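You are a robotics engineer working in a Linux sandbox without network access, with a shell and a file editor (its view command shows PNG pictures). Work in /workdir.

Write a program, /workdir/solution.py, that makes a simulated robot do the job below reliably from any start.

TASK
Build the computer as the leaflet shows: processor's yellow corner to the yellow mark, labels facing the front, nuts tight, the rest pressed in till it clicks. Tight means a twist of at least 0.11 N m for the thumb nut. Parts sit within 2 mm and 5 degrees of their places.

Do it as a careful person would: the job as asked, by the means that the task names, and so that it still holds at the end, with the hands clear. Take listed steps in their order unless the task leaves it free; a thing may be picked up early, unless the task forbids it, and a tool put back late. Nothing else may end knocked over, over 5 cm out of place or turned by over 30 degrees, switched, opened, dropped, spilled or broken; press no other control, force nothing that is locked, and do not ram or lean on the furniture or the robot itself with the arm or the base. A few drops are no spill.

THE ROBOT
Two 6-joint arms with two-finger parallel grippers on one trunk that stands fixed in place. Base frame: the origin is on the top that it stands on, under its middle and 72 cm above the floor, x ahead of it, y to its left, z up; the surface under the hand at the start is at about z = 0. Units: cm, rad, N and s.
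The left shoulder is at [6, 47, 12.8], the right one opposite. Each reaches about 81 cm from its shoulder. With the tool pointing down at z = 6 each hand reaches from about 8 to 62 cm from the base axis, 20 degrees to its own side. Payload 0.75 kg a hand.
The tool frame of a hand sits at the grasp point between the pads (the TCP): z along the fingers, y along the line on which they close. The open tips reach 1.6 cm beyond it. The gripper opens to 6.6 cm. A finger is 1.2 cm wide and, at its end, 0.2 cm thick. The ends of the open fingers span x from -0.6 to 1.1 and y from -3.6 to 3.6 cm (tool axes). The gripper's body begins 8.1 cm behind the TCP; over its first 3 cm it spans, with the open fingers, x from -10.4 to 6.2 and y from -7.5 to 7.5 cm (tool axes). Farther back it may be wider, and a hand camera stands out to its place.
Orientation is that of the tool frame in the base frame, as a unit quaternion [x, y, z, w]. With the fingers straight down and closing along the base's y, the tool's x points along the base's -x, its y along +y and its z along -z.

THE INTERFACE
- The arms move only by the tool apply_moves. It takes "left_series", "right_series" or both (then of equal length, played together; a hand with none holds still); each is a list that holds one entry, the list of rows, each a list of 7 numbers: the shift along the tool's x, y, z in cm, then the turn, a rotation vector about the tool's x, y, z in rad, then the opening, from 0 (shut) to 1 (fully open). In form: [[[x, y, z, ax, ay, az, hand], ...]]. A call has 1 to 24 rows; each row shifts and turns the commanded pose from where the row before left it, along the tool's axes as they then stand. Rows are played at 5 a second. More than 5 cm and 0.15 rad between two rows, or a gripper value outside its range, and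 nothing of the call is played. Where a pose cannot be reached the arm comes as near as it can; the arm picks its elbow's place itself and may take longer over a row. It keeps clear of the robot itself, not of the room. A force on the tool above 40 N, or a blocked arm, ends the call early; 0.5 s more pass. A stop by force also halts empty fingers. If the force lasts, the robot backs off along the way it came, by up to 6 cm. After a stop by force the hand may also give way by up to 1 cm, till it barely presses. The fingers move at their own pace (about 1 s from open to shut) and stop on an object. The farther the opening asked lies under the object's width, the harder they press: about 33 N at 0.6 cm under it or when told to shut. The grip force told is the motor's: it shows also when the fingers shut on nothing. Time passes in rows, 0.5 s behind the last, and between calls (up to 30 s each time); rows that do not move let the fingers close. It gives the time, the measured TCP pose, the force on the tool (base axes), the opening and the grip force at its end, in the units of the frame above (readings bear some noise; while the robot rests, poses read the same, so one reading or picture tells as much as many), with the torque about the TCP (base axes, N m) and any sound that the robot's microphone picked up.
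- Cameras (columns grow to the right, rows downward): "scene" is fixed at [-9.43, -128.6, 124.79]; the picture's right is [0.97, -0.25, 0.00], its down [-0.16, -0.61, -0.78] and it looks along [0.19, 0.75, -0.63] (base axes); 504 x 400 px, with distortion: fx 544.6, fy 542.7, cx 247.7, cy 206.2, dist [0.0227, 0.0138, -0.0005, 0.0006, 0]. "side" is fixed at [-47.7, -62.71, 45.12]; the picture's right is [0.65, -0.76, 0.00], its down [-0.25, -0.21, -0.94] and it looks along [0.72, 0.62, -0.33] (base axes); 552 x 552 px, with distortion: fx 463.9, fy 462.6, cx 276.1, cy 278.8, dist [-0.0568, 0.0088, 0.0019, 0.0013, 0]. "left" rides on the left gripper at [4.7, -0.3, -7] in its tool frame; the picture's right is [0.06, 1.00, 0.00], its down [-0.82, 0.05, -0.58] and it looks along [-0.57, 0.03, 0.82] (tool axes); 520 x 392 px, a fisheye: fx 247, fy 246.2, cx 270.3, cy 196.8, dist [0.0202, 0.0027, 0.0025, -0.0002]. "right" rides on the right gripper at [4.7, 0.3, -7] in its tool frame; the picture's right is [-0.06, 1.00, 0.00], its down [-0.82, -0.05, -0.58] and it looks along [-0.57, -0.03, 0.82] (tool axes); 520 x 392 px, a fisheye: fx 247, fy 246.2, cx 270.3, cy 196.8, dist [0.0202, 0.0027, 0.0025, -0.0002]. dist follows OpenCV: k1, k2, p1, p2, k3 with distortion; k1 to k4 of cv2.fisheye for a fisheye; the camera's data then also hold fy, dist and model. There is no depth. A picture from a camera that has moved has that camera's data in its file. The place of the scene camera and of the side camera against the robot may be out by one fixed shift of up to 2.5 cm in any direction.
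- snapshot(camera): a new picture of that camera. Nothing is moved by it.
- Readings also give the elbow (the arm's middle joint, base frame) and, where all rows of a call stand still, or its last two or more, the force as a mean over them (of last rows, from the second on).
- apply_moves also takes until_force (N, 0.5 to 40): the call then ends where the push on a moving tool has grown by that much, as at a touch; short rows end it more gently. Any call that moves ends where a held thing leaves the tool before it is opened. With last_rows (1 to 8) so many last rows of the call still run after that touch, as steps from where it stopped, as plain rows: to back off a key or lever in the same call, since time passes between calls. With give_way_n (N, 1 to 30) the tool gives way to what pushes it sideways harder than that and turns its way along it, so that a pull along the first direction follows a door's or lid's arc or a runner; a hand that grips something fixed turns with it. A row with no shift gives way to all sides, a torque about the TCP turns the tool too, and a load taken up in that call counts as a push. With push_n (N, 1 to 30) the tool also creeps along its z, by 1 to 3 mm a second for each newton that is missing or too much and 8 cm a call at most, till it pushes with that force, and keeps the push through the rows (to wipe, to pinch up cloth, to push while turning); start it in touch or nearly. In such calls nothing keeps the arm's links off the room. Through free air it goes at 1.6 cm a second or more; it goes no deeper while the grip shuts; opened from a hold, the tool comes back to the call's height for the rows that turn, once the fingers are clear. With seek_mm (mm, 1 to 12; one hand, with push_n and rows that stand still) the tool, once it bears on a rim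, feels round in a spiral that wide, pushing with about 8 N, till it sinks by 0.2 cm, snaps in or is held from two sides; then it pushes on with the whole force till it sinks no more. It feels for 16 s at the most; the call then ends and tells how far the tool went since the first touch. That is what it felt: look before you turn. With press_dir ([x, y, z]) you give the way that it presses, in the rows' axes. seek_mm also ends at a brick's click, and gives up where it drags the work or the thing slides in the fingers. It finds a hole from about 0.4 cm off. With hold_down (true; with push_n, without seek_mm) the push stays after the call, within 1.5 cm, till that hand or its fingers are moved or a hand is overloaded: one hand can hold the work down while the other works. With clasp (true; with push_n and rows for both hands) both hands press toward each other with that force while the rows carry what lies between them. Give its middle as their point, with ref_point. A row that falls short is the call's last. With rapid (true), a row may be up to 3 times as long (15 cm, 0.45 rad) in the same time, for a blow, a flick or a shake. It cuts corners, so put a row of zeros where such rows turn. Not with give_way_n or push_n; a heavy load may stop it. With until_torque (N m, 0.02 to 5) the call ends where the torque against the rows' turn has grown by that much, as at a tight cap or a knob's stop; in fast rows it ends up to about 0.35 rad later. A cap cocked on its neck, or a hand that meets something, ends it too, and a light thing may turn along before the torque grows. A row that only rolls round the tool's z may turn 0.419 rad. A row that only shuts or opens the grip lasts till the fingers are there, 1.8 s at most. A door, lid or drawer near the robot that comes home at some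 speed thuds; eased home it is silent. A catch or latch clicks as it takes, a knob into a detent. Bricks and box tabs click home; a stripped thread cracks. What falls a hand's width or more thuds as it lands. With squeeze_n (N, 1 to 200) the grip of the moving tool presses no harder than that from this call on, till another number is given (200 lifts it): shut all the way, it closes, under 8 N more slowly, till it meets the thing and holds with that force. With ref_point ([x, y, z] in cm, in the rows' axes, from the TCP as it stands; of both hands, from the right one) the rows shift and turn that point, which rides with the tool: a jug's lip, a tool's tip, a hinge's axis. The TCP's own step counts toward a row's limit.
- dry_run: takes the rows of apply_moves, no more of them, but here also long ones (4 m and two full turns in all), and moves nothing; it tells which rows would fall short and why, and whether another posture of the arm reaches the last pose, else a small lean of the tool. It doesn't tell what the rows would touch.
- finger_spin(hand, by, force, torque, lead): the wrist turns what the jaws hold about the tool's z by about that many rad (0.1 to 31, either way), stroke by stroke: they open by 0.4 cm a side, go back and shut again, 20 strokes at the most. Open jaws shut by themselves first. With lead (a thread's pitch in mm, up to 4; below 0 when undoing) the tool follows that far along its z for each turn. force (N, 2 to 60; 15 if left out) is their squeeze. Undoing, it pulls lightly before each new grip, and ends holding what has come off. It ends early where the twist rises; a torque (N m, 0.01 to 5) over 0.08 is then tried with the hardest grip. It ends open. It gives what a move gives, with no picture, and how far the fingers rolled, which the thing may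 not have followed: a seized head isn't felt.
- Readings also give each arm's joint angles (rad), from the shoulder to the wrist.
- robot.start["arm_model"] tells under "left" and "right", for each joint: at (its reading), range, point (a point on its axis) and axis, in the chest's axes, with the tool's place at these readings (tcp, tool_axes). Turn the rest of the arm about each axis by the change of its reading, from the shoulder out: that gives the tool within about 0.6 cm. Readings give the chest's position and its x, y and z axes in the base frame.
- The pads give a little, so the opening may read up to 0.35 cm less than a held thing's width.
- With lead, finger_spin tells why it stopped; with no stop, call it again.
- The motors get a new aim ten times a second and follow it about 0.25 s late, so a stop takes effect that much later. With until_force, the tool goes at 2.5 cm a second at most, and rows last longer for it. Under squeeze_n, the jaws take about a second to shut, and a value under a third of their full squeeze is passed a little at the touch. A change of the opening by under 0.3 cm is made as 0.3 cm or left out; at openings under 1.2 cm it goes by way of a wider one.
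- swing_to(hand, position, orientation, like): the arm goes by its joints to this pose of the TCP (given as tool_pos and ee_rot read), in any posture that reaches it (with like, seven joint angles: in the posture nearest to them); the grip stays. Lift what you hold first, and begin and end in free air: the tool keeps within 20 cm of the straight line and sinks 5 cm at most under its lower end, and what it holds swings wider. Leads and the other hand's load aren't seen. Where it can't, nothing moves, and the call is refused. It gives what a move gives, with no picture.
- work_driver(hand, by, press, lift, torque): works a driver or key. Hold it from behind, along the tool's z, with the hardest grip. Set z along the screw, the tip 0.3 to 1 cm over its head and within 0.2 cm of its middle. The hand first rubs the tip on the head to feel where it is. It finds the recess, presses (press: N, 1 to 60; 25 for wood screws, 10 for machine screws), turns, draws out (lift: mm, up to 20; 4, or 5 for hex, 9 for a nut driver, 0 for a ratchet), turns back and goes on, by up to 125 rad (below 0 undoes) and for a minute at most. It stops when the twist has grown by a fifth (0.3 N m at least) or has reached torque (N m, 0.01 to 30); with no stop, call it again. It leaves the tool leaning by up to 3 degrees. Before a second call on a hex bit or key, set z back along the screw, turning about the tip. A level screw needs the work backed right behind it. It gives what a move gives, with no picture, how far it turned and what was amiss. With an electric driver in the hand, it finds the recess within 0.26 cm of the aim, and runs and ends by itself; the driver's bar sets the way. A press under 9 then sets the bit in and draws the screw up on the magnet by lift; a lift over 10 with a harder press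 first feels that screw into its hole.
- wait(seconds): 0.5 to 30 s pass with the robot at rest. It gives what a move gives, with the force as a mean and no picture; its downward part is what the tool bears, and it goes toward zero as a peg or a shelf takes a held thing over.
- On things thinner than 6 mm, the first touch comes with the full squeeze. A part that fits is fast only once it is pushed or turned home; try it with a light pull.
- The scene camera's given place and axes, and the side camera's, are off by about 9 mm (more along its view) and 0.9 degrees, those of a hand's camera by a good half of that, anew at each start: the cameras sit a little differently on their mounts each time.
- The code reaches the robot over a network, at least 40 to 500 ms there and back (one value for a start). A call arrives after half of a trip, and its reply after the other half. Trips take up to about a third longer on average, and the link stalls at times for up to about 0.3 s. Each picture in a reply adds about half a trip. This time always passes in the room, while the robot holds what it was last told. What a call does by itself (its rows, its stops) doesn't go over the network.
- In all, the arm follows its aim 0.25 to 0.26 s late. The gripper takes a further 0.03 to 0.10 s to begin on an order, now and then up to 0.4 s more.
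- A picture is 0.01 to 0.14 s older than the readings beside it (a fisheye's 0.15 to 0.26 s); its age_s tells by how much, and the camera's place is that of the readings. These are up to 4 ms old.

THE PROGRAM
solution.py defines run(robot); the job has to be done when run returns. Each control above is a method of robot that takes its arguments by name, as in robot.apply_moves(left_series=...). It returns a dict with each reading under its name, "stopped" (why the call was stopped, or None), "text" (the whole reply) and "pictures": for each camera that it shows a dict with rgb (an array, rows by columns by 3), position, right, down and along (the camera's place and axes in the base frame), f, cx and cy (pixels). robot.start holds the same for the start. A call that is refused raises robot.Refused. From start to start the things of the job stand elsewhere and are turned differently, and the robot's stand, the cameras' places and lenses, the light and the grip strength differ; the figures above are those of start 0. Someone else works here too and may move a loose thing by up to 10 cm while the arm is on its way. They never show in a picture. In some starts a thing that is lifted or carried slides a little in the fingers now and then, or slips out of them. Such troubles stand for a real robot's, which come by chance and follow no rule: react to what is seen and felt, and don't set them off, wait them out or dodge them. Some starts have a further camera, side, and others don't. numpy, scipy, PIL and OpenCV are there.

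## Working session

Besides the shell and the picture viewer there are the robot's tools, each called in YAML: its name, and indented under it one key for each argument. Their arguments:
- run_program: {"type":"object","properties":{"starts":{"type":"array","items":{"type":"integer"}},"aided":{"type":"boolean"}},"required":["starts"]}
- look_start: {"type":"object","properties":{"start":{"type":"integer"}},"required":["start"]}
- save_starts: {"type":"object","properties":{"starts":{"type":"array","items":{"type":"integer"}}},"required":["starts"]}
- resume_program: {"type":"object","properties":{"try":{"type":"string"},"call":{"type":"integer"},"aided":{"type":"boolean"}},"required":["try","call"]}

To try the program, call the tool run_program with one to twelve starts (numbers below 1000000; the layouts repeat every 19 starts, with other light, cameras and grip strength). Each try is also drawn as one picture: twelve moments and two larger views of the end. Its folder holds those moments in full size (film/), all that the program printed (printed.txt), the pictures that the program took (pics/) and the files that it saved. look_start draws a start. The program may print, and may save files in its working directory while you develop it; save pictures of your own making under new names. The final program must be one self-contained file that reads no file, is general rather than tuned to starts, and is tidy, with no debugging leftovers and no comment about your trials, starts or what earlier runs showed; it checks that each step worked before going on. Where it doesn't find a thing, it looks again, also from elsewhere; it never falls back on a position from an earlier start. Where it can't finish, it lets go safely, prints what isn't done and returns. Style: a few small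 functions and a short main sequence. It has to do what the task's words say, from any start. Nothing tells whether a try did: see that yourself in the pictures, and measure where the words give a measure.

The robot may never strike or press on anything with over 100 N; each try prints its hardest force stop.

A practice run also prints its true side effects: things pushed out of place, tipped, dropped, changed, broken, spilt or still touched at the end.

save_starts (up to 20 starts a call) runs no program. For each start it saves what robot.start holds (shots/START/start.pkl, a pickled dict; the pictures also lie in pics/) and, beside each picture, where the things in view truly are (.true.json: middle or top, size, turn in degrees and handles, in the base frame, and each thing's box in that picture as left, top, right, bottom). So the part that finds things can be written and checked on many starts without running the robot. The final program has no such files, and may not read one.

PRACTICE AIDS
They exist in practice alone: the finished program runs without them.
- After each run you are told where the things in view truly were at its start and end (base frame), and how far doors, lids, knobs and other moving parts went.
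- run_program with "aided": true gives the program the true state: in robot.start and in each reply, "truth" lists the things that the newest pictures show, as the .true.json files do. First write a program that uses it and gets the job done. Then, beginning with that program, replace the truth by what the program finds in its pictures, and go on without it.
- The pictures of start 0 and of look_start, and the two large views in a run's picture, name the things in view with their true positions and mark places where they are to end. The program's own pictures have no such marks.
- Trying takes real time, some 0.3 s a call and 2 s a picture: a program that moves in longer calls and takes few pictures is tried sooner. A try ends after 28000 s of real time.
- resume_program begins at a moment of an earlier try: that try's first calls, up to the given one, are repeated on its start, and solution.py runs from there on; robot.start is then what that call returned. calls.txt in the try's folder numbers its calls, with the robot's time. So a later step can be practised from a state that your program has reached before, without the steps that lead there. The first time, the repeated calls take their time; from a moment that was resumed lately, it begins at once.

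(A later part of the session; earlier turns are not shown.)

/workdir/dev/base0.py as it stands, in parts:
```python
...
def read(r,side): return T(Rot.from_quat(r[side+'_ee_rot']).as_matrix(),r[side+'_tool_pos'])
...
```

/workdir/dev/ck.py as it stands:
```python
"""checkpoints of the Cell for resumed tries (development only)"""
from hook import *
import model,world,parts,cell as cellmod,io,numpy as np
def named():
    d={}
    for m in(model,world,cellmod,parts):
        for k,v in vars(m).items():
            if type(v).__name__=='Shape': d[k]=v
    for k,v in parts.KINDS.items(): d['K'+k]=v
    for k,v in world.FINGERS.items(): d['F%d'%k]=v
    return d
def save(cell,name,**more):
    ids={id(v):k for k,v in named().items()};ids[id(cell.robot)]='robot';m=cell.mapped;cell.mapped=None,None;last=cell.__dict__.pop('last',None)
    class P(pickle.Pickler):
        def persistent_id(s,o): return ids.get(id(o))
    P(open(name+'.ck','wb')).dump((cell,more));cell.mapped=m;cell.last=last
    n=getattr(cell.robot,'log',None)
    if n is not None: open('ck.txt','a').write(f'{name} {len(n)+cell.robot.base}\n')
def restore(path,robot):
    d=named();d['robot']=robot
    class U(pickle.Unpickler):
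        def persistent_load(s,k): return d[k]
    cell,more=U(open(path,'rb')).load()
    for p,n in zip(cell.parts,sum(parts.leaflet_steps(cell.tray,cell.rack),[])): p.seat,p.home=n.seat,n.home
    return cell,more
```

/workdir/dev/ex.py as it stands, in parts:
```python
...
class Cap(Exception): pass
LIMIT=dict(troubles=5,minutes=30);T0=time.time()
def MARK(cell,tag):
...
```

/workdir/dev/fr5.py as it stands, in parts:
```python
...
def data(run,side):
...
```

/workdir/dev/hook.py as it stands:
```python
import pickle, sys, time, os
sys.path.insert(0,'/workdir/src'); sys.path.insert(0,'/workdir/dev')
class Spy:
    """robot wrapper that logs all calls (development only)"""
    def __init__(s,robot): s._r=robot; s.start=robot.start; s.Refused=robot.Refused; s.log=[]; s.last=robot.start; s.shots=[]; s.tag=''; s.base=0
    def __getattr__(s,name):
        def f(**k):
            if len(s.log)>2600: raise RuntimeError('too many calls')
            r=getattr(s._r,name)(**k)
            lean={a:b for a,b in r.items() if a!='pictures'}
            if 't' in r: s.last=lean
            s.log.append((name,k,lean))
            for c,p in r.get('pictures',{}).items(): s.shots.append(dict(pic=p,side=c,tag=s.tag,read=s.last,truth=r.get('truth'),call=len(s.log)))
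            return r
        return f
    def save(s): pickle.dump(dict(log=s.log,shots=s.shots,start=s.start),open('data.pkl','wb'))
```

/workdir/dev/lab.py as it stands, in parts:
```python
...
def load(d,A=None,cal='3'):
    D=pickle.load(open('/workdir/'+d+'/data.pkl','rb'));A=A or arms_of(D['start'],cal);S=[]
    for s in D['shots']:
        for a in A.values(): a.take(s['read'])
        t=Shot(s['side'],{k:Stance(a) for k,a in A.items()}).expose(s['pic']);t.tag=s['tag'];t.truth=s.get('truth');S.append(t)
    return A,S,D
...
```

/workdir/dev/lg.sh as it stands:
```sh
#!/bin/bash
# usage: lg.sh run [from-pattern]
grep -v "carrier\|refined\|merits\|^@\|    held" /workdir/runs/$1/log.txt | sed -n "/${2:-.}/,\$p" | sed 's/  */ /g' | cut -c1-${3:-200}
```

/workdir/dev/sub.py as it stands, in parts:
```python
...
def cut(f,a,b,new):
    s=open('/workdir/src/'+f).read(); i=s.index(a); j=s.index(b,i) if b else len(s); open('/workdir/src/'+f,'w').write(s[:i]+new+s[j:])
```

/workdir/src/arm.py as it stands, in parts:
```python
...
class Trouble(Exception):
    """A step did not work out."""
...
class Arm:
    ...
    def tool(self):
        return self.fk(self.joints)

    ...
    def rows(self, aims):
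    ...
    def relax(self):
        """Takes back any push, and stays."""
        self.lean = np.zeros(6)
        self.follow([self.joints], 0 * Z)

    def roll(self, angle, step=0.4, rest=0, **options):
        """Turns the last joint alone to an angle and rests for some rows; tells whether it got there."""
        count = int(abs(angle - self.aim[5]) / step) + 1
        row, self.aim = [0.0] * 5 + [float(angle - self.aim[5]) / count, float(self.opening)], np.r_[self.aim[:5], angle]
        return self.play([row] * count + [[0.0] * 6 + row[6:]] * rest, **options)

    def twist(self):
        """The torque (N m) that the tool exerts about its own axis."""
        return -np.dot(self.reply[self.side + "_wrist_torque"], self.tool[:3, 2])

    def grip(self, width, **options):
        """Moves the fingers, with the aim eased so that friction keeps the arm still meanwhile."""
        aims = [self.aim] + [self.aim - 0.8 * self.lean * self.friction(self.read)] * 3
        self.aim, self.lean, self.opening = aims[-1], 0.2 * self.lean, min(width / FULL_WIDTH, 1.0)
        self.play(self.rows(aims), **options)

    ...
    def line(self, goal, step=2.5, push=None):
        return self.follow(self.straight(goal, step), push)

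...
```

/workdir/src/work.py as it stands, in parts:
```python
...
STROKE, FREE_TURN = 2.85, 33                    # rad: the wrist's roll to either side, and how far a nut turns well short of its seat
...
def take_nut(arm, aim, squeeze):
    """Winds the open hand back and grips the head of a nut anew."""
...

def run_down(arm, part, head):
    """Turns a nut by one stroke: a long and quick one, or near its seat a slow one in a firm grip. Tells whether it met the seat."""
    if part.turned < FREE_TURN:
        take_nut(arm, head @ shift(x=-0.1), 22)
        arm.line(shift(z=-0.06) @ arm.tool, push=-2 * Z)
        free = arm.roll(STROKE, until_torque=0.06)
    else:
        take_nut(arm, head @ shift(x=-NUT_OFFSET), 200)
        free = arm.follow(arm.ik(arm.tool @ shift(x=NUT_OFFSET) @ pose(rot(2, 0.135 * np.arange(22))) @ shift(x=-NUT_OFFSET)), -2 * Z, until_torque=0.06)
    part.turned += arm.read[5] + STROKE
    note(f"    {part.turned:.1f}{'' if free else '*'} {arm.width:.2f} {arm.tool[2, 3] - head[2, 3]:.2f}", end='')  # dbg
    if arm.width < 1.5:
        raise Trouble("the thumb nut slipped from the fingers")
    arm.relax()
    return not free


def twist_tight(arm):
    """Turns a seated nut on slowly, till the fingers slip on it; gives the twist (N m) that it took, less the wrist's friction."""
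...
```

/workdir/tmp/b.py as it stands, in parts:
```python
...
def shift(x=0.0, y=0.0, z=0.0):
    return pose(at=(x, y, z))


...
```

```bash
cd /workdir; cat src/world.py; cat src/space.py; grep -n "def run_down" -B20 -A60 tmp/built048.py | head -10; grep -n "def tighten" -B32 -A40 tmp/built048.py
```

```text
from model import *
from arm import *


# ---------------------------------------------------------------- the robot's own shape

def finger(sign):
    def section(z, x0, x1, y0, y1):
        return [(x, sign * y, z) for x in (x0, x1) for y in (y0, y1)]
    middle, knuckle = section(-2.5, -1.665, 1.645, 0.42, 2.01), section(-4.6, -2.9, 3.0, 0.55, 2.85)
    return Shape(Solid("black", section(1.61, -0.155, 0.84, 0, 0.15) + middle), Solid("unknown", middle + knuckle),
                 Solid("unknown", knuckle + section(-7.6, -2.9, 2.9, 0.55, 2.85)))


FINGERS = {sign: finger(sign) for sign in (1, -1)}
HAND = Shape(box("unknown", -2.5, 2.5, -7.5, 7.5, -12.5, -7.6), box("unknown", -10.5, -2.5, -2.4, 2.4, -14, -8.1),
             box("unknown", 3.5, 6.3, -1.3, 1.3, -10.5, -7.05), box("unknown", -3.5, 3.5, -3.5, 3.5, -23, -13))
LINK = Shape(box("unknown", -3, 33, -3.3, 3.3, -3.3, 3.3))


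def hand_shapes(tool, width):
    return [(FINGERS[sign], tool @ shift(y=sign * width / 2)) for sign in (1, -1)] + [(HAND, tool)]


def limbs(arm, q, width, tool):
    """Shapes and poses of an arm's fingers, hand and links."""
    _, points, axes = arm.frames(q)
    out = hand_shapes(tool, width)
    for i in (1, 2):
        along = unit(points[i + 1] - points[i])
        out.append((LINK, pose(np.c_[along, axes[i], np.cross(along, axes[i])], points[i])))
    return out


class Finger:
    def __init__(self, side, sign):
        self.side, self.sign, self.shape = side, sign, FINGERS[sign]

    def place(self, shot):
        stance = shot.stances[self.side]
        tool, links = stance.tool()
        return tool @ shift(y=self.sign * stance.width / 2), links


# ---------------------------------------------------------------- things

class Body:
    """A thing that lies in the base frame, or in the tool frame of the arm that holds it."""

    def __init__(self, name, shape):
        self.name, self.shape, self.base, self.holder = name, shape, None, None

    def put(self, at, *spread, holder=None, pivot=None):
        self.base, self.holder, self.error = at, holder, Guess(*spread)
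        self.pivot = shift(*(at[:3, 3] if pivot is None else pivot))

    @property
    def at(self):
        return self.pivot @ from_twist(self.error.value) @ inv(self.pivot) @ self.base

    def place(self, shot):
        frame, links = shot.stances[self.holder.side].tool() if self.holder else (np.eye(4), [])
        return frame @ self.at, links + [(self.error, adjoint(frame @ self.pivot))]


def staged(shot, bodies):
    """All that is known to be in the room at the time of a shot."""
    placed = [(body.shape, body.place(shot)[0]) for body in bodies if body.base is not None]
    for stance in shot.stances.values():
        placed += limbs(stance.arm, stance.read + stance.arm.offset.value, stance.width, stance.tool()[0])
    return placed


def stance_errors(shots):
    return [stance.error for shot in shots for stance in shot.stances.values()]


def fit(shots, bodies, measured, guesses, reaches=(8, 5, 3, 2), spacing=lambda body: 3):
    """Adjusts the guesses until the outlines of the measured bodies match the shots; gives these outlines."""
    for reach in reaches:
        outlines = []
        for shot in shots:
            placed = staged(shot, bodies)
            outlines += [Outline(shot, body, placed, spacing(body)) for body in measured]
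        outlines = [outline for outline in outlines if len(outline.marks)]
        for _ in range(2):
            solve(outlines, list(dict.fromkeys(guesses)), reach)
    return outlines


def hits(outlines, body=None):
    """For each expected edge point, whether it was found in its place."""
    return np.concatenate([np.abs(outline.found) < 1.2 for outline in outlines if body in (None, outline.body)] + [[False]])
from search import *


# ---------------------------------------------------------------- free space

class Ground:
    """The height of everything in the room, as it is and widened by several radii."""
    CELL, CORNER, SIZE, RADII = 0.15, np.array([-16.0, -76.0]), (660, 1010), (0, 0.15, 0.3, 0.6, 1.05, 1.8, 3.0)

    def __init__(self, placed):
        self.maps = [np.zeros(self.SIZE, np.float32)]
        for shape, at in placed:
            for solid in shape.solids:
                self.paint(carry(at, solid.points), solid.planes @ inv(at))
        for grow in np.round(np.diff(self.RADII) / self.CELL).astype(int):
            self.maps.append(cv2.dilate(self.maps[-1], cv2.getStructuringElement(cv2.MORPH_ELLIPSE, (2 * grow + 1,) * 2)))
        self.maps = np.stack(self.maps, -1)

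    def paint(self, points, planes):
        cells = np.round((points[:, :2] - self.CORNER) / self.CELL).astype(np.int32)
        low, high = cells.min(0).clip(0), np.minimum(cells.max(0) + 1, self.SIZE)
        if np.all(high > low) and points[:, 2].max() > 0:
            mask = cv2.fillConvexPoly(np.zeros(high - low, np.uint8), cv2.convexHull((cells - low)[:, ::-1].astype(np.int32)), 1)
            x, y = np.ogrid[low[0]:high[0], low[1]:high[1]]
            top = np.full(mask.shape, points[:, 2].max())
            for a, b, c, d in planes[planes[:, 2] > 0.4]:
                top = np.minimum(top, -(a * (x * self.CELL + self.CORNER[0]) + b * (y * self.CELL + self.CORNER[1]) + d) / c)
            self.maps[0][x, y] = np.maximum(self.maps[0][x, y], top * mask)

    def heights(self, points):
        cells = np.round((points[..., :2] - self.CORNER) / self.CELL).astype(int).clip(0, np.array(self.SIZE) - 1)
        return self.maps[cells[..., 0], cells[..., 1]]

    def height(self, points):
        return self.heights(points)[..., 0]

    def room(self, points):
        """About how far points are from things, with height counting threefold; below 0 inside."""
        above = (points[..., 2:].astype(np.float32) - self.heights(points)) * 3
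        side = np.hypot(np.float32((0,) + self.RADII[:-1]), above.clip(0)).min(-1).clip(None, self.RADII[-1])
        return np.where(above[..., 0] < 0, above[..., 0] / 3, side)


FINGER_POINTS = np.r_[Shape(FINGERS[1].solids[0]).frame_points(0.6), Shape(*FINGERS[1].solids[1:]).frame_points(2.4)]
HAND_POINTS = np.r_[FINGER_POINTS, FINGER_POINTS * (1, -1, 1), HAND.frame_points(3.2)]
HAND_SIDES = np.outer(np.r_[np.repeat((0.5, -0.5), len(FINGER_POINTS)), np.zeros(len(HAND_POINTS) - 2 * len(FINGER_POINTS))], Y)
HAND_PADS = np.clip(0.13 * (0.6 - HAND_POINTS[:, 2]), 0, 1.3)
TIP = np.array([0.34, 0, 1.6])


def hand_points(tools, width):
    return (HAND_POINTS + np.multiply.outer(width, HAND_SIDES)) @ np.swapaxes(tools[..., :3, :3], -1, -2) + tools[..., None, :3, 3]


def outside(placed, points):
    """How far points are outside all of some (shape, pose) pairs, at least."""
    return np.min([shape.depth(carry(inv(at), points).astype(np.float32)).min(-1) for shape, at in placed], 0)
1899-    reach(arm, aim, 1.0, 0.1)
1900-    arm.clicked = False
1901-    arm.line(shift(z=-0.4) @ arm.tool, 0.5, 0 * Z)
1902-    press_in(arm, shift(z=part.seat[2, 3] + spot[2] - carry(aim, TIP)[2]) @ aim @ inv(arm.trim), 32)
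1903-    withdraw(arm)
1904-    return arm.clicked
1905-
1906-
1907-def take_nut(arm, aim, squeeze):
1908-    """Winds the open hand back and grips the head of a nut anew."""
1909-    arm.grip(2.7)
1910-    arm.roll(-STROKE)
1911-    for attempt in range(4):
1912-        off = (arm.tool - aim)[:3, 3]
1913-        if attempt or np.hypot(*off[:2]) > 0.16 or abs(off[2]) > 0.35:
1914-            reach(arm, aim, 1.0, 0.09)
1915-        arm.grip(0, squeeze_n=squeeze)
1916-        if 1.55 < arm.width < 2.0 and abs((arm.tool - aim)[2, 3]) < 0.5:
1917-            return
1918-        arm.grip(2.7)
1919-    raise Trouble("the thumb nut was missed")
1920-
1921-
1922-def twist_tight(arm):
1923-    """Turns a seated nut on slowly, till the fingers slip on it; gives the twist (N m) that it took, less the wrist's friction."""
1924-    twists = []
1925-    for _ in range(9):
1926-        arm.roll(arm.aim[5] + 0.08, 0.03, 2)
1927-        twists.append(arm.twist() - 0.035)
1928-    return np.sort(twists)[-3:].mean()
1929-
1930-
1931:def tighten(cell, part):
1932-    """Takes a nut that stands on its stud from straight above and turns it, stroke by stroke; tells whether it is tight."""
1933-    leans = np.concatenate([turn(1, lean)[None] for lean in (0, LEAN)])
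1934-    arm, aim = hover(cell, part, shift(z=NUT_GRIP) @ leans @ DOWN @ shift(z=-TIP[2]), 1.77, 1.9)
1935-    aim, travel, arm.trim = aim @ inv(arm.trim), aim[2, 3] - part.seat[2, 3] - NUT_GRIP - TIP[2], np.eye(4)
1936-    aim = aim @ turn(2, np.degrees(arm.offset.value[5] - STROKE - arm.ik(aim)[5]))
1937-    arm.grip(2.7)
1938-    arm.roll(-STROKE)
1939-    reach(arm, shift(z=1.4) @ aim, 1.0, 0.14)
1940-    seated, firm = False, 0
1941-    try:
1942-        for stroke in range(18):
1943-            head = shift(z=-min(0.06 * stroke, travel)) @ aim
1944-            if seated:
1945-                take_nut(arm, head @ shift(x=-0.28), 200)
1946-                twist = twist_tight(arm)
1947-                seated, firm = twist > 0.06, firm + (twist > 0.125)
1948-                if firm == 2:
1949-                    break
1950-            else:
1951-                take_nut(arm, head @ shift(x=-0.1), 22)
1952-                arm.line(shift(z=-0.06) @ arm.tool, push=-2 * Z)
1953-                seated = not arm.roll(STROKE, until_torque=0.08)
1954-                arm.relax()
1955-        return seated
1956-    finally:
1957-        arm.grip(2.7, squeeze_n=200)
1958-        withdraw(arm)
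1959-
1960-
1961-def fasten(cell, part):
1962-    """Presses or screws home a part that lies loose at its seat; tells whether that was done."""
1963-    part.presses += 1
1964-    return tighten(cell, part) if part.shape is NUT else part.kind.presser and press_home(cell, part)
1965-
1966-
1967-def seating(cell, part):
1968-    """The seat of a part in the board's frame, turned as the part lies."""
1969-    return min(part.seat @ part.kind.alike, key=lambda seat: apart(cell.board.at @ seat, part.at)[1])
1970-
1971-
```

```bash
cd /workdir/dev; cat > e.py <<'EOF'
from sub import *
cut('work.py','def run_down(','def twist_tight(','''def run_down(arm, part, head):
    """Turns a nut by one stroke: quickly, or near its seat slowly and in a firm grip. Tells whether it met the seat."""
    near = part.turned > FREE_TURN
    take_nut(arm, head @ shift(x=-0.15 if near else -0.1), 200 if near else 22)
    arm.line(shift(z=-0.06) @ arm.tool, push=-2 * Z)
    if near:
        free = all(arm.roll(angle, 0.135, 2, until_torque=0.06) and arm.twist() < 0.12 for angle in (0, STROKE))
    else:
        free = arm.roll(STROKE, until_torque=0.06)
    part.turned += arm.read[5] + STROKE
    note(f"    {part.turned:.1f}{'' if free else '*'} {arm.width:.2f} {arm.tool[2, 3] - head[2, 3]:.2f}", end='')  # dbg
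    if arm.width < 1.5:
        raise Trouble("the thumb nut slipped from the fingers")
    arm.relax()
    return not free


''')
EOF
cat sub.py; python e.py; sed -i 's/minutes=30/minutes=70/' ex.py; grep -n "def run_down" -A20 ../src/work.py | head -30; cd ..; for r in 053_start47 053_start49; do echo "=== $r"; dev/lg.sh $r . 260 | grep -v "^ twists\|^ 5.7\|^ lean" | tail -90; done
```

```text
def sub(f,a,b,n=1):
    s=open('/workdir/src/'+f).read(); assert a in s,(f,a); open('/workdir/src/'+f,'w').write(s.replace(a,b,n))
def cut(f,a,b,new):
    s=open('/workdir/src/'+f).read(); i=s.index(a); j=s.index(b,i) if b else len(s); open('/workdir/src/'+f,'w').write(s[:i]+new+s[j:])
344:def run_down(arm, part, head):
345-    """Turns a nut by one stroke: quickly, or near its seat slowly and in a firm grip. Tells whether it met the seat."""
346-    near = part.turned > FREE_TURN
347-    take_nut(arm, head @ shift(x=-0.15 if near else -0.1), 200 if near else 22)
348-    arm.line(shift(z=-0.06) @ arm.tool, push=-2 * Z)
349-    if near:
350-        free = all(arm.roll(angle, 0.135, 2, until_torque=0.06) and arm.twist() < 0.12 for angle in (0, STROKE))
351-    else:
352-        free = arm.roll(STROKE, until_torque=0.06)
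353-    part.turned += arm.read[5] + STROKE
354-    note(f"    {part.turned:.1f}{'' if free else '*'} {arm.width:.2f} {arm.tool[2, 3] - head[2, 3]:.2f}", end='')  # dbg
355-    if arm.width < 1.5:
356-        raise Trouble("the thumb nut slipped from the fingers")
357-    arm.relax()
358-    return not free
359-
360-
361-def twist_tight(arm):
362-    """Turns a seated nut on slowly, till the fingers slip on it; gives the twist (N m) that it took, less the wrist's friction."""
363-    twists = []
364-    for _ in range(9):
=== 053_start47
 dot [0.7 0.3] [0. 0. 1.]
beeper l 0.4 tilt 0 
 lined 1 [-0.01 0.01 -0.04] [ 0.1 -0.1 0.3]
 entered [ 0.08 -0.03 0.08] 0N [ 0.08 -0.03 0.08] 4N [ 0.08 -0.04 0.08] 8N [ 0.07 -0.03 0.08] 12N [ 0.07 -0.05 0.08] 
 0N [ 0.03 -0.04 0.05] CLICK 
coin cell r 3.1 tilt 0 relay
coin cell l 11.1 tilt 0 
 straddle -0.07 [0.03 0.01 0.2 ] 0N [ 0.05 -0.01 0.39] 4N [ 0.05 -0.01 0.39] 
 lined 1 [-0.04 0.01 -0.09] [-0.6 0.1 0.1]
 entered [ 0.05 -0.01 0.25]
 0N [-0. 0.02 0.27] 4N [-0.01 0.02 0.25] 8N [-0.02 0.07 0.16] CLICK 
processor r 0.7 tilt 10 
 lined 2 [-0.03 -0.04 -0.01] [0.1 0.1 0.2]
 entered [-0.03 0.02 0.15] 0N [0.01 0.05 0.15] 4N [ 0.02 0.01 -0.02] 4N [ 0.03 0.02 -0.02] 
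 seen [0.04 0.02 0.31]
heat sink r 1.0 tilt 20 
 lined 2 [-0.04 -0.05 -0.06] [-0.2 0.2 -0. ]
 entered [-0.02 0.06 0.89] 0N [-0.09 0.04 0.72] 0N [0.03 0.09 0.65] 4N [-0.06 -0.04 0.4 ] 4N [-0.11 -0.1 0.18] 4N [-0.07 -0.1 -0.01] 4N [ 0. 0.03 -0.06] 
 seen [ 0.13 -0.09 0.64]
thumb nut r 0.5 tilt 10 
 lined 1 [ 0.01 -0.05 -0.13] [ 0.7 0.5 -0. ]
 entered [0. 0.05 0.57] 0N [0.02 0.06 0.51] 4N [0.01 0. 0.43] 8N [ 0.01 -0. 0.43] 
thumb nut r 1.4 tilt 20 
 lined 4 [-0.06 0.03 0.02] [-0.2 -0.1 0.2]
 entered [-0.05 0.02 0.43] 0N [-0.05 0.01 0.44] 4N [-0.04 0.02 0.44] 8N [-0.04 0.02 0.44] 
 35.4* 1.65 -0.12 twists [ 0.05 0.02 0.01 0.12 0.04 0.12 -0.03 -0.01 0.1 ] 1.65
thumb nut r 0.2 tilt 10 
 lined 1 [ 0.03 -0.02 -0.12] [ 0.4 -0.2 -0.1]
 entered [-0.01 -0.03 0.45] 0N [-0.01 -0.02 0.45] 4N [-0.01 -0.02 0.45] 8N [-0.01 -0.02 0.45] 
thumb nut r 0.0 tilt 0 relay
thumb nut l 0.0 tilt 0 
 lined 3 [-0.01 0.07 -0.02] [ 0.1 0.1 -0.2]
 entered [-0.04 -0.07 0.87] 0N [-0.03 -0.08 0.88] 4N [-0.02 -0.07 0.87] 8N [-0.01 -0.07 0.86] 
!! the thumb nut did not go in ['', '']
thumb nut l 0.0 tilt 1 
 lined 2 [ 0. -0.03 -0.04] [0.1 0.3 0. ]
 entered [0.01 0.04 0.38] 0N [0.01 0.04 0.37] 4N [0.02 0.03 0.36] 8N [0.02 0.03 0.36] 
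fan r 2.6 tilt 10 
 lined 1 [-0.04 0.03 -0.13] [0.6 0.2 0. ]
 entered [0.04 0.08 0.19] 0N [0.08 0.11 0.24] 4N [0.05 0.07 0.19] 8N [0.03 0.06 0.2 ] 12N [0.03 0.04 0.18] 16N [0.03 0.03 0.16] 20N [0.06 0.07 0.07] CLICK 
memory stick l 0.0 tilt 0 
 lined 2 [-0. 0.07 -0.03] [ 0.1 -0.2 -0.2]
 entered [ 0.01 -0.04 1.05] 0N [ 0.03 -0.01 0.91] 0N [ 0.04 -0.01 0.86] 4N [ 0.05 -0.03 0.77] 8N [ 0.01 -0.02 0.56] 8N [ 0.01 -0.01 0.53] 12N [ 0.01 -0.02 0.34] 12N [-0. -0.02 0.34] 16N [ 0. -0.03 0.33] 20N [ 0. -0.03 0.32] 24N [-0. -0.03 0.31] 28N [-0.01 -0.0
 after [ 0.03 -0.08 0.3 -0.07 -0.31 -0.05]
!! the memory stick did not go in ['', '']
=== 053_start49
 dot [0.7 0.3] [ 0. -0. 1.]
beeper r 2.4 tilt 30 relay
 dot [0.96 0.3 ] [-0. -0. 1.]
beeper l 0.4 tilt 0 
 lined 1 [ 0.02 0.04 -0.13] [ 0.2 0. -0.1]
 entered [0.02 0.04 0.05] 0N [ 0.02 -0.03 -0. ] 4N [ 0.03 -0.03 -0.01] 8N [ 0.03 -0.03 -0.01] 12N [ 0.02 -0.03 -0.01] 
 0N [-0.05 0.04 0.14] 4N [-0.06 0.04 0.13] 8N [-0.06 0.06 0.05] CLICK 
coin cell r 3.1 tilt 0 relay
coin cell l 11.1 tilt 0 
 straddle -0.07 [0.02 0.01 0.29] 0N [0.01 0.03 0.4 ] 4N [0. 0.04 0.4 ] 
 lined 1 [ 0.02 0. -0.05] [-0.3 0.1 0.3]
 entered [-0.03 -0.05 0.25]
 0N [ 0.08 -0.04 0.25] 0N [ 0.09 -0.08 0.21] 4N [ 0.08 -0.08 0.2 ] 8N [ 0.04 -0.05 0.09] CLICK 
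processor r 0.7 tilt 10 
 lined 2 [ 0.01 -0.07 -0.02] [-0.1 0.2 0.1]
 entered [ 0.01 0.02 -0.03] 0N [ 0.04 0.07 -0.02] 4N [ 0.04 0.06 -0.04] 
 seen [0.08 0.02 0.79]
heat sink r 0.9 tilt 20 
 slid? False 42 240 187 276 [ 0. 0.08 -0.54 -0.08 -0.01 0. ]
 lined 1 [ 0.02 -0.01 -0.05] [0.1 0. 0.6]
 entered [-0.05 -0.07 0.76] 0N [-0.12 -0.12 0.2 ] 0N [-0.07 -0.08 0.12] 4N [-0.03 -0.06 -0.02] 4N [-0.03 -0.06 -0.02] 
 seen [ 0.11 -0.12 1.76]
thumb nut r 0.4 tilt 10 
 lined 2 [0.06 0.03 0.08] [ 0.1 -0.1 -0.1]
 entered [0.01 0.13 0.94] 0N [0.08 0.18 1.01] 4N [0.06 0.12 0.96] 8N [-0.06 -0.13 0.89] 
!! the thumb nut did not go in ['', '']
thumb nut r 0.3 tilt 9 
 lined 2 [-0.04 -0. -0.03] [-0.3 0. 0.2]
 entered [-0.04 0.02 0.65] 0N [-0.01 -0.03 0.48] 0N [0.02 0. 0.49] 4N [0.01 0. 0.47] 8N [0.01 0. 0.46] 
 42.5* 0.00 -0.11!! the thumb nut slipped from the fingers ['', '']
 ## ['stopped in row 17 (right hand): the held thing left the tool; the commanded pose is now the measured one'] [38.5 1.74 8.05] [ 0.99 0.91 0.61 -0.02 1.55 -0.73]
 44.6* 0.00 -0.07!! the thumb nut slipped from the fingers ['', '']
 47.4 1.65 0.01 48.8* 1.68 -0.27 twists [0.13 0.13 0.13 0.22 0.13 0.16 0.06 0.15 0.19] 1.65
 ## off left [-1.39 -0.09 -0.08] [ 0. 0.53 -8.96 -0.18 16.92 26.74]
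thumb nut r 1.5 tilt 20 
 lined 2 [-0. -0.01 0.04] [ 0.2 -0. 0.1]
 entered [0.04 0.07 0.92] 0N [-0.01 0.03 0.87] 4N [-0.03 -0.03 0.65] 4N [-0.03 0.04 0.51] 4N [-0.03 0.03 0.52] 8N [-0.03 0.03 0.51] 
thumb nut r 0.2 tilt 10 
 lined 3 [ 0.05 0.03 -0.02] [ 0.7 -0.2 -0.1]
 entered [-0.05 0.1 0.97] 0N [0.01 0.11 1.1 ] 4N [ 0.05 -0.02 0.81] 4N [-0.04 -0.04 0.48] 4N [-0.04 -0.04 0.48] 8N [-0.05 -0.03 0.48] 
 53.9 1.65 -0.19 56.7 1.65 0.16 ## ['stopped in row 16 (right hand): the held thing left the tool; the commanded pose is now the measured one'] [32.06 1.75 8.41] [ 1.09 0.71 0.97 -0.01 1.39 -1.05]
 58.5* 0.00 0.30!! the thumb nut slipped from the fingers ['', '']
 61.3 1.65 0.08 64.1 1.65 0.14 66.9 1.65 0.16 69.7 1.65 -0.04 69.8* 1.65 0.07 twists [0.19 0.17 0.13 0.16 0.1 0.22 0.1 0.1 0.14] 1.65
thumb nut r 3.8 tilt 50 relay
thumb nut l 0.0 tilt 0 
 lined 2 [-0.01 0.05 0.04] [ 0.4 -0.1 0. ]
 entered [-0.01 0. 0.5 ] 0N [-0.01 0. 0.5 ] 4N [-0.01 0. 0.5 ] 8N [-0.01 0.01 0.5 ] 
 35.8* 1.65 -0.20 twists [ 0.03 0.08 -0.01 -0.01 0.07 0.03 0.04 -0.02 0.03] 1.62
 38.6 1.65 -0.24 ## ['stopped in row 19 (left hand): the held thing left the tool; the commanded pose is now the measured one'] [38.58 9.93 8.45] [-0.87 0.56 1.24 0.05 1.38 -0.49]
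 41.0* 0.00 0.19!! the thumb nut slipped from the fingers ['', '']
```

```bash
cd /workdir; ls runs/053_start37 | grep -v "\.ck" | head; cat runs/053_start37/printed.txt | head -20; cat dev/t15.py | head -40; cat dev/hook.py; python - <<'EOF'
import json,glob
print(open(sorted(glob.glob('/workdir/shots/3/pics/*scene*.true.json'))[0]).read()[:1500])
EOF
```

```text
calls.txt
ck.txt
data.pkl
film
film.png
log.txt
pics
printed.txt
solution.py
unseen []
thumb nut: trying again, as the thumb nut slipped from the fingers
thumb nut: trying again, as the thumb nut slipped from the fingers
thumb nut: trying again, as the thumb nut slipped from the fingers
real 2782
from lab import *
from work import *
import ck
np.set_printoptions(linewidth=250,suppress=True,precision=2)
def shots_of(cell,D,a,b):
    out=[]
    for s in D['shots']:
        if a<s['call']<=b:
            for x in cell.arms: x.take(s['read'])
            out.append(Shot(s['side'],{x.side:Stance(x) for x in cell.arms}).expose(s['pic']))
    return out
def calls(run): return {l.split()[0]:int(l.split()[1]) for l in open(f'/workdir/runs/{run}/ck.txt')}
if __name__=='__main__':
  flip=shift(z=1.21)@DOWN
  for run in('042_start5','044_start20','044_start21','046_start22','046_start23','042_start6'):
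    cell,_=ck.restore(f'/workdir/runs/{run}/survey.ck',None);D=pickle.load(open(f'/workdir/runs/{run}/data.pkl','rb'));a=calls(run)['survey'];part=cell.parts[0]
    S=shots_of(cell,D,a,a+(10 if run!='042_start6' else 70))
    if run=='042_start6':
        c2,_=ck.restore(f'/workdir/runs/{run}/trouble0b.ck',None);part.put(c2.parts[0].at,.3,.05)
    refine(cell,S[:6],part);print(run,part.at[:3,2])
    for at in(part.at,part.at@flip):
        print('  ',[(round(float(f),2),round(float(dot_contrast(s,at)),2)) for s in S if (f:=unit(carry(inv(at),s.camera()[0][:3,3]))[2])>.3])
  t=time.time();p,final=next_leg(cell,part);print(p.cost,final,p.goal[:3,2:].T,np.degrees(np.arccos(p.steepness)),(p.pick.at[p.chain[0][1]]@part.kind.grasps[0][p.chain[0][1]])[:3,2],time.time()-t)
  part.put(shift(*part.at[:2,3])@flip,.3,.05);p,final=next_leg(cell,part);print(p.cost,final,p.goal[:3,2:].T,np.degrees(np.arccos(p.steepness)))
import pickle, sys, time, os
sys.path.insert(0,'/workdir/src'); sys.path.insert(0,'/workdir/dev')
class Spy:
    """robot wrapper that logs all calls (development only)"""
    def __init__(s,robot): s._r=robot; s.start=robot.start; s.Refused=robot.Refused; s.log=[]; s.last=robot.start; s.shots=[]; s.tag=''; s.base=0
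    def __getattr__(s,name):
        def f(**k):
            if len(s.log)>2600: raise RuntimeError('too many calls')
            r=getattr(s._r,name)(**k)
            lean={a:b for a,b in r.items() if a!='pictures'}
            if 't' in r: s.last=lean
            s.log.append((name,k,lean))
            for c,p in r.get('pictures',{}).items(): s.shots.append(dict(pic=p,side=c,tag=s.tag,read=s.last,truth=r.get('truth'),call=len(s.log)))
            return r
        return f
    def save(s): pickle.dump(dict(log=s.log,shots=s.shots,start=s.start),open('data.pkl','wb'))
{"time_s": 0.0, "things": [{"name": "processor", "centre": [27.3, -19.5, 1.5], "size": [3.8, 3.8, 0.4], "yaw": -10.0, "tilt": 0, "foot_top_z": [1.3, 1.7], "box": [199, 255, 223, 272]}, {"name": "heat sink", "centre": [8.0, -21.2, 1.7], "size": [10.8, 7.6, 3.4], "yaw": 41.0, "tilt": 0, "foot_top_z": [0.0, 3.4], "box": [71, 247, 144, 299]}, {"name": "thumb nut", "centre": [33.3, -17.5, 2.6], "size": [1.8, 1.8, 4.0], "yaw": -90.0, "tilt": 0, "foot_top_z": [0.6, 4.6], "box": [238, 241, 247, 255]}, {"name": "thumb nut", "centre": [33.3, -21.0, 2.6], "size": [1.8, 1.8, 4.0], "yaw": -90.0, "tilt": 0, "foot_top_z": [0.6, 4.6], "box": [237, 254, 247, 268]}, {"name": "thumb nut", "centre": [33.3, -24.5, 2.6], "size": [1.8, 1.8, 4.0], "yaw": -90.0, "tilt": 0, "foot_top_z": [0.6, 4.6], "box": [237, 268, 247, 283]}, {"name": "thumb nut", "centre": [33.3, -28.0, 2.6], "size": [1.8, 1.8, 4.0], "yaw": -90.0, "tilt": 0, "foot_top_z": [0.6, 4.6], "box": [236, 282, 247, 304]}, {"name": "cooling fan", "centre": [58.5, -23.3, 0.8], "size": [5.0, 5.0, 1.5], "yaw": 94.0, "tilt": 0, "foot_top_z": [0.0, 1.5], "box": [361, 268, 396, 296]}, {"name": "memory stick", "centre": [30.5, 35.3, 2.3], "size": [13.3, 0.6, 3.4], "yaw": -19.0,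 "tilt": 0, "foot_top_z": [0.6, 4.0], "box": [214, 118, 247, 127]}, {"name": "memory stick", "centre": [29.1, 31.0, 2.3], "size": [13.3, 0.6, 3.4], "yaw": -19.0, "tilt": 0, "foot_top_z": [0.6, 4.0], "box": [208, 125, 247, 142]}, {"name": "graphics card", "centre": [33.7, 44.
```

```bash
cd /workdir; cat > dev/tw.py <<'EOF'
import re,glob,sys,numpy as np
for f in sorted(glob.glob('/workdir/runs/0[45]*/log.txt'))[-int(sys.argv[1]):]:
    out=[]
    for m in re.finditer(r'twists \[([^\]]*)\]',open(f).read()):
        t=np.array(m.group(1).split(),float); out.append(f'{t[2:].mean():.2f}')
    if out: print(f.split('/')[-2],' '.join(out))
EOF
python dev/tw.py 60
```

```text
042_start5 0.06 0.16
046_start22 0.14 0.16 0.13 0.20
046_start23 0.12 0.17 0.15 0.16
051_start28 0.11 0.14 0.10 0.13 0.15 0.11 0.12 0.19 0.14
052_start29 0.13 0.13
052_start30 0.15 0.16 0.14 0.15 0.20 0.16
052_start31 0.16 0.16 0.14 0.12 0.13 0.15
052_start32 0.12 0.12 0.18 0.13 0.13 0.13 0.18 0.15
053_start34 -0.00 0.13 0.11 0.15 0.17 0.15 0.17 0.03
053_start37 0.16 0.18 0.05 -0.00 0.11 0.15 0.15 0.17 0.12 0.16
053_start47 0.14 0.16 0.03 0.05 0.03 0.09 0.19 0.20 0.18 0.15 0.18
053_start49 0.15 0.15 0.12 0.12 0.14 0.15 -0.04 0.02 0.01
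```

```bash
cd /workdir; cat > dev/t30.py <<'EOF'
import pickle,sys,numpy as np
np.set_printoptions(linewidth=250,suppress=True,precision=2)
for run in sys.argv[1:]:
    D=pickle.load(open(f'/workdir/runs/{run}/data.pkl','rb'));out=[]
    for i,(n,k,r) in enumerate(D['log']):
        if n=='apply_moves':
            side='left' if 'left_series' in k else 'right';rows=np.array(k[side+'_series'][0])
            if len(rows)==5 and abs(rows[0,5]-0.08/3)<1e-3: out.append((i,side[0],r[side+'_grip_force'],r[side+'_wrist_torque'][2],r[side+'_joint angles'][6]))
    print(run)
    for j in range(0,len(out),9):
        o=out[j:j+9];print(o[0][:2],np.mean([x[2] for x in o]).round(1),np.array([x[3] for x in o]),np.diff([x[4] for x in o])*100)
EOF
python dev/t30.py 053_start34 053_start37 051_start28
```

```text
053_start34
(482, 'r') 29.0 [0.03 0.04 0.04 0.03 0.03 0.01 0.06 0.01 0.05] [7.5 8.4 8.2 8.4 7.6 7.7 8.  8.4]
(505, 'r') 29.2 [0.13 0.16 0.19 0.24 0.16 0.16 0.12 0.13 0.18] [7.5 8.  6.8 9.1 8.2 9.1 7.3 7.7]
(521, 'r') 29.0 [0.12 0.15 0.14 0.16 0.23 0.2  0.08 0.08 0.13] [8.6 8.  7.9 7.7 8.  8.7 8.2 7.5]
(699, 'l') 29.1 [0.14 0.23 0.19 0.19 0.09 0.16 0.28 0.19 0.17] [-8.  -8.  -8.2 -9.1 -6.8 -7.2 -8.5 -8.8]
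(711, 'l') 29.0 [0.14 0.22 0.21 0.23 0.17 0.15 0.24 0.24 0.24] [-7.8 -7.7 -8.4 -8.  -8.7 -7.  -7.3 -8.9]
(859, 'r') 29.0 [0.2  0.14 0.27 0.19 0.12 0.08 0.19 0.25 0.24] [8.4 6.8 8.4 9.4 7.9 7.1 7.5 7.9]
(871, 'r') 29.1 [0.16 0.16 0.23 0.27 0.22 0.2  0.15 0.18 0.16] [7.8 8.  7.7 7.2 9.6 7.5 8.7 7.9]
(999, 'l') 28.9 [0.02 0.03 0.05 0.03 0.04 0.04 0.03 0.12 0.11] [-7.3 -8.4 -8.1 -7.8 -8.4 -7.5 -7.7 -7.6]
053_start37
(619, 'l') 32.9 [0.22 0.24 0.17 0.13 0.16 0.26 0.24 0.17 0.15] [-8.  -8.2 -8.9 -7.4 -7.5 -8.5 -8.4 -7.8]
(631, 'l') 33.1 [0.21 0.22 0.2  0.21 0.14 0.18 0.24 0.27 0.2 ] [-7.9 -7.8 -8.6 -8.2 -7.5 -7.5 -7.9 -8.5]
(764, 'l') 32.9 [0.08 0.   0.09 0.05 0.1  0.09 0.09 0.06 0.08] [-8.4 -7.  -9.4 -7.2 -7.7 -8.3 -7.5 -8.6]
(781, 'l') 32.9 [0.01 0.01 0.05 0.06 0.04 0.04 0.02 0.   0.02] [-8.  -7.7 -8.  -8.1 -8.  -7.7 -8.7 -7.8]
(835, 'l') 33.1 [0.14 0.17 0.1  0.14 0.21 0.23 0.15 0.07 0.15] [-8.2 -8.  -7.3 -7.7 -8.9 -8.2 -9.1 -7.2]
(847, 'l') 33.0 [0.23 0.17 0.14 0.17 0.19 0.25 0.25 0.15 0.17] [-8.9 -7.9 -8.  -6.8 -7.8 -9.1 -8.8 -7.1]
(993, 'l') 33.0 [0.24 0.25 0.17 0.13 0.13 0.15 0.22 0.24 0.21] [-7.7 -8.5 -8.9 -8.2 -6.8 -7.9 -8.2 -8.2]
(1005, 'l') 33.0 [0.15 0.19 0.2  0.27 0.18 0.1  0.15 0.23 0.27] [-7.5 -7.7 -7.8 -9.1 -8.4 -8.2 -6.8 -7.5]
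(1182, 'l') 33.1 [0.22 0.31 0.18 0.1  0.15 0.18 0.21 0.18 0.13] [-7.4 -9.  -8.4 -8.4 -6.8 -8.5 -7.6 -8.9]
(1197, 'l') 33.0 [0.16 0.2  0.2  0.15 0.12 0.13 0.23 0.28 0.22] [-7.7 -8.4 -8.  -8.4 -8.4 -6.8 -7.6 -8.8]
051_start28
(496, 'l') 28.0 [0.13 0.19 0.17 0.17 0.16 0.15 0.05 0.16 0.16] [-7.8 -7.7 -8.2 -8.  -8.6 -7.8 -7.9 -7.5]
(512, 'l') 27.9 [0.15 0.15 0.17 0.11 0.14 0.21 0.2  0.17 0.16] [-7.9 -7.9 -8.3 -7.4 -7.5 -8.9 -7.8 -8.7]
(667, 'l') 28.1 [0.09 0.11 0.1  0.13 0.1  0.15 0.17 0.13 0.14] [-7.7 -7.9 -8.2 -7.5 -7.8 -7.9 -8.4 -8.5]
(681, 'l') 28.1 [0.13 0.17 0.21 0.16 0.11 0.05 0.2  0.17 0.23] [-7.6 -7.7 -8.2 -8.4 -8.4 -6.8 -8.2 -7.7]
(693, 'l') 28.0 [0.1  0.04 0.1  0.25 0.19 0.11 0.15 0.21 0.27] [-7.9 -7.7 -6.9 -8.9 -8.8 -7.5 -7.1 -8.2]
(827, 'l') 28.2 [0.09 0.11 0.13 0.17 0.15 0.1  0.07 0.17 0.23] [-7.5 -8.1 -8.  -8.2 -8.5 -8.2 -7.7 -7.5]
(842, 'l') 27.9 [0.17 0.09 0.09 0.22 0.21 0.18 0.14 0.14 0.11] [-8.3 -8.1 -6.1 -8.  -9.1 -8.2 -8.9 -7.1]
(1023, 'l') 28.0 [0.17 0.24 0.23 0.27 0.21 0.16 0.16 0.25 0.28] [-8.2 -8.2 -7.4 -8.3 -8.6 -7.8 -7.7 -7.7]
(1037, 'l') 28.1 [0.1  0.16 0.19 0.23 0.17 0.12 0.13 0.13 0.24] [-8.5 -7.2 -7.7 -8.  -8.9 -8.  -8.6 -6.8]
```

```bash
cd /workdir; for f in runs/04[2-9]*/log.txt runs/05*/log.txt; do n=$(grep -c "lined" $f); echo "$(echo $f | cut -d/ -f2) lined=$n $(grep -o '!! [^\[]*' $f | sort | uniq -c | sed 's/  */ /g; s/!! //' | tr '\n' ';') slid=$(grep -c 'slid?' $f)"; done; grep -l "left the tool" runs/0*/log.txt | tr '\n' ' '
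```

```text
042_start5 lined=9  14 no way to hold the coin cell ; 3 no way to hold the thumb nut ; 13 the beeper was not found ; 1 the left arm was stopped: stopped in row 10 (left hand): the held thing left the tool; the commanded pose is now the measured one ; 3 the left hand was held up ; 1 the right arm was stopped: stopped in row 13 (right hand): the force on the tool passed its limit at 40 N (the readings are from after the stop); the commanded pose is now the measured one ; 1 the right arm was stopped: stopped in row 17 (right hand): the force on the tool passed its limit at 40 N (the readings are from after the stop); the commanded pose is now the measured one ; 1 the right arm was stopped: stopped in row 17 (right hand): the force on the tool passed its limit at 45 N (the readings are from after the stop); the commanded pose is now the measured one ; 1 the right arm was stopped: stopped in row 17 (right hand): the force on the tool passed its limit at 48 N (the readings are from after the stop); the commanded pose is now the measured one ; 1 the right arm was stopped: stopped in row 6 (right hand): the force on the tool passed its limit at 56 N (the readings are from after the stop); the commanded pose is now the measured one ; 7 the right hand was held up ; 6 the thumb nut could not be made out ; 2 the thumb nut did not go in ; 4 the thumb nut was missed ; 11 the thumb nut was not found ; slid=1
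042_start6 lined=2  4 no free way for the right arm ; 9 no place for the right hand to go ; 12 no way to hold the beeper ; 14 no way to hold the coin cell ; 1 the heat sink did not go in ; 2 the right hand was held up ; slid=3
044_start20 lined=5  5 no way to get at the thumb nut ; slid=0
044_start21 lined=8  2 the left hand was held up ; 3 the thumb nut did not go in ; slid=0
046_start22 lined=16  1 the fan has slid in the fingers ; 1 the heat sink did not go in ; slid=2
046_start23 lined=15  slid=0
047_start23 lined=0  slid=0
050_start24 lined=4  1 the coin cell was missed ; 1 the left hand was held up ; slid=0
050_start25 lined=4  1 the left hand was held up ; slid=0
051_start27 lined=1  4 no way to hold the coin cell ; 1 the coin cell is not where it was ; slid=0
051_start28 lined=10  5 no way to hold the memory stick ; 1 the beeper has slid in the fingers ; 1 the processor was missed ; slid=1
052_start29 lined=6  1 the left arm was stopped: stopped in row 3 (left hand): the force on the tool passed its limit at 40 N (the readings are from after the stop); the commanded pose is now the measured one ; 1 the right hand was held up ; 1 the thumb nut is not where it was ; 3 the thumb nut was missed ; slid=0
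052_start30 lined=15  3 the thumb nut was missed ; 2 the thumb nut was not found ; slid=0
052_start31 lined=7  slid=0
052_start32 lined=14  5 no way to hold the network card ; slid=0
053_start34 lined=8  1 the thumb nut slipped from the fingers ; slid=0
053_start37 lined=15  3 the thumb nut slipped from the fingers ; slid=0
053_start47 lined=11  1 the memory stick did not go in ; 1 the thumb nut did not go in ; slid=0
053_start49 lined=9  1 the thumb nut did not go in ; 5 the thumb nut slipped from the fingers ; slid=1
runs/042_start5/log.txt runs/050_start24/log.txt runs/050_start25/log.txt runs/052_start29/log.txt runs/053_start34/log.txt runs/053_start37/log.txt runs/053_start49/log.txt 
```

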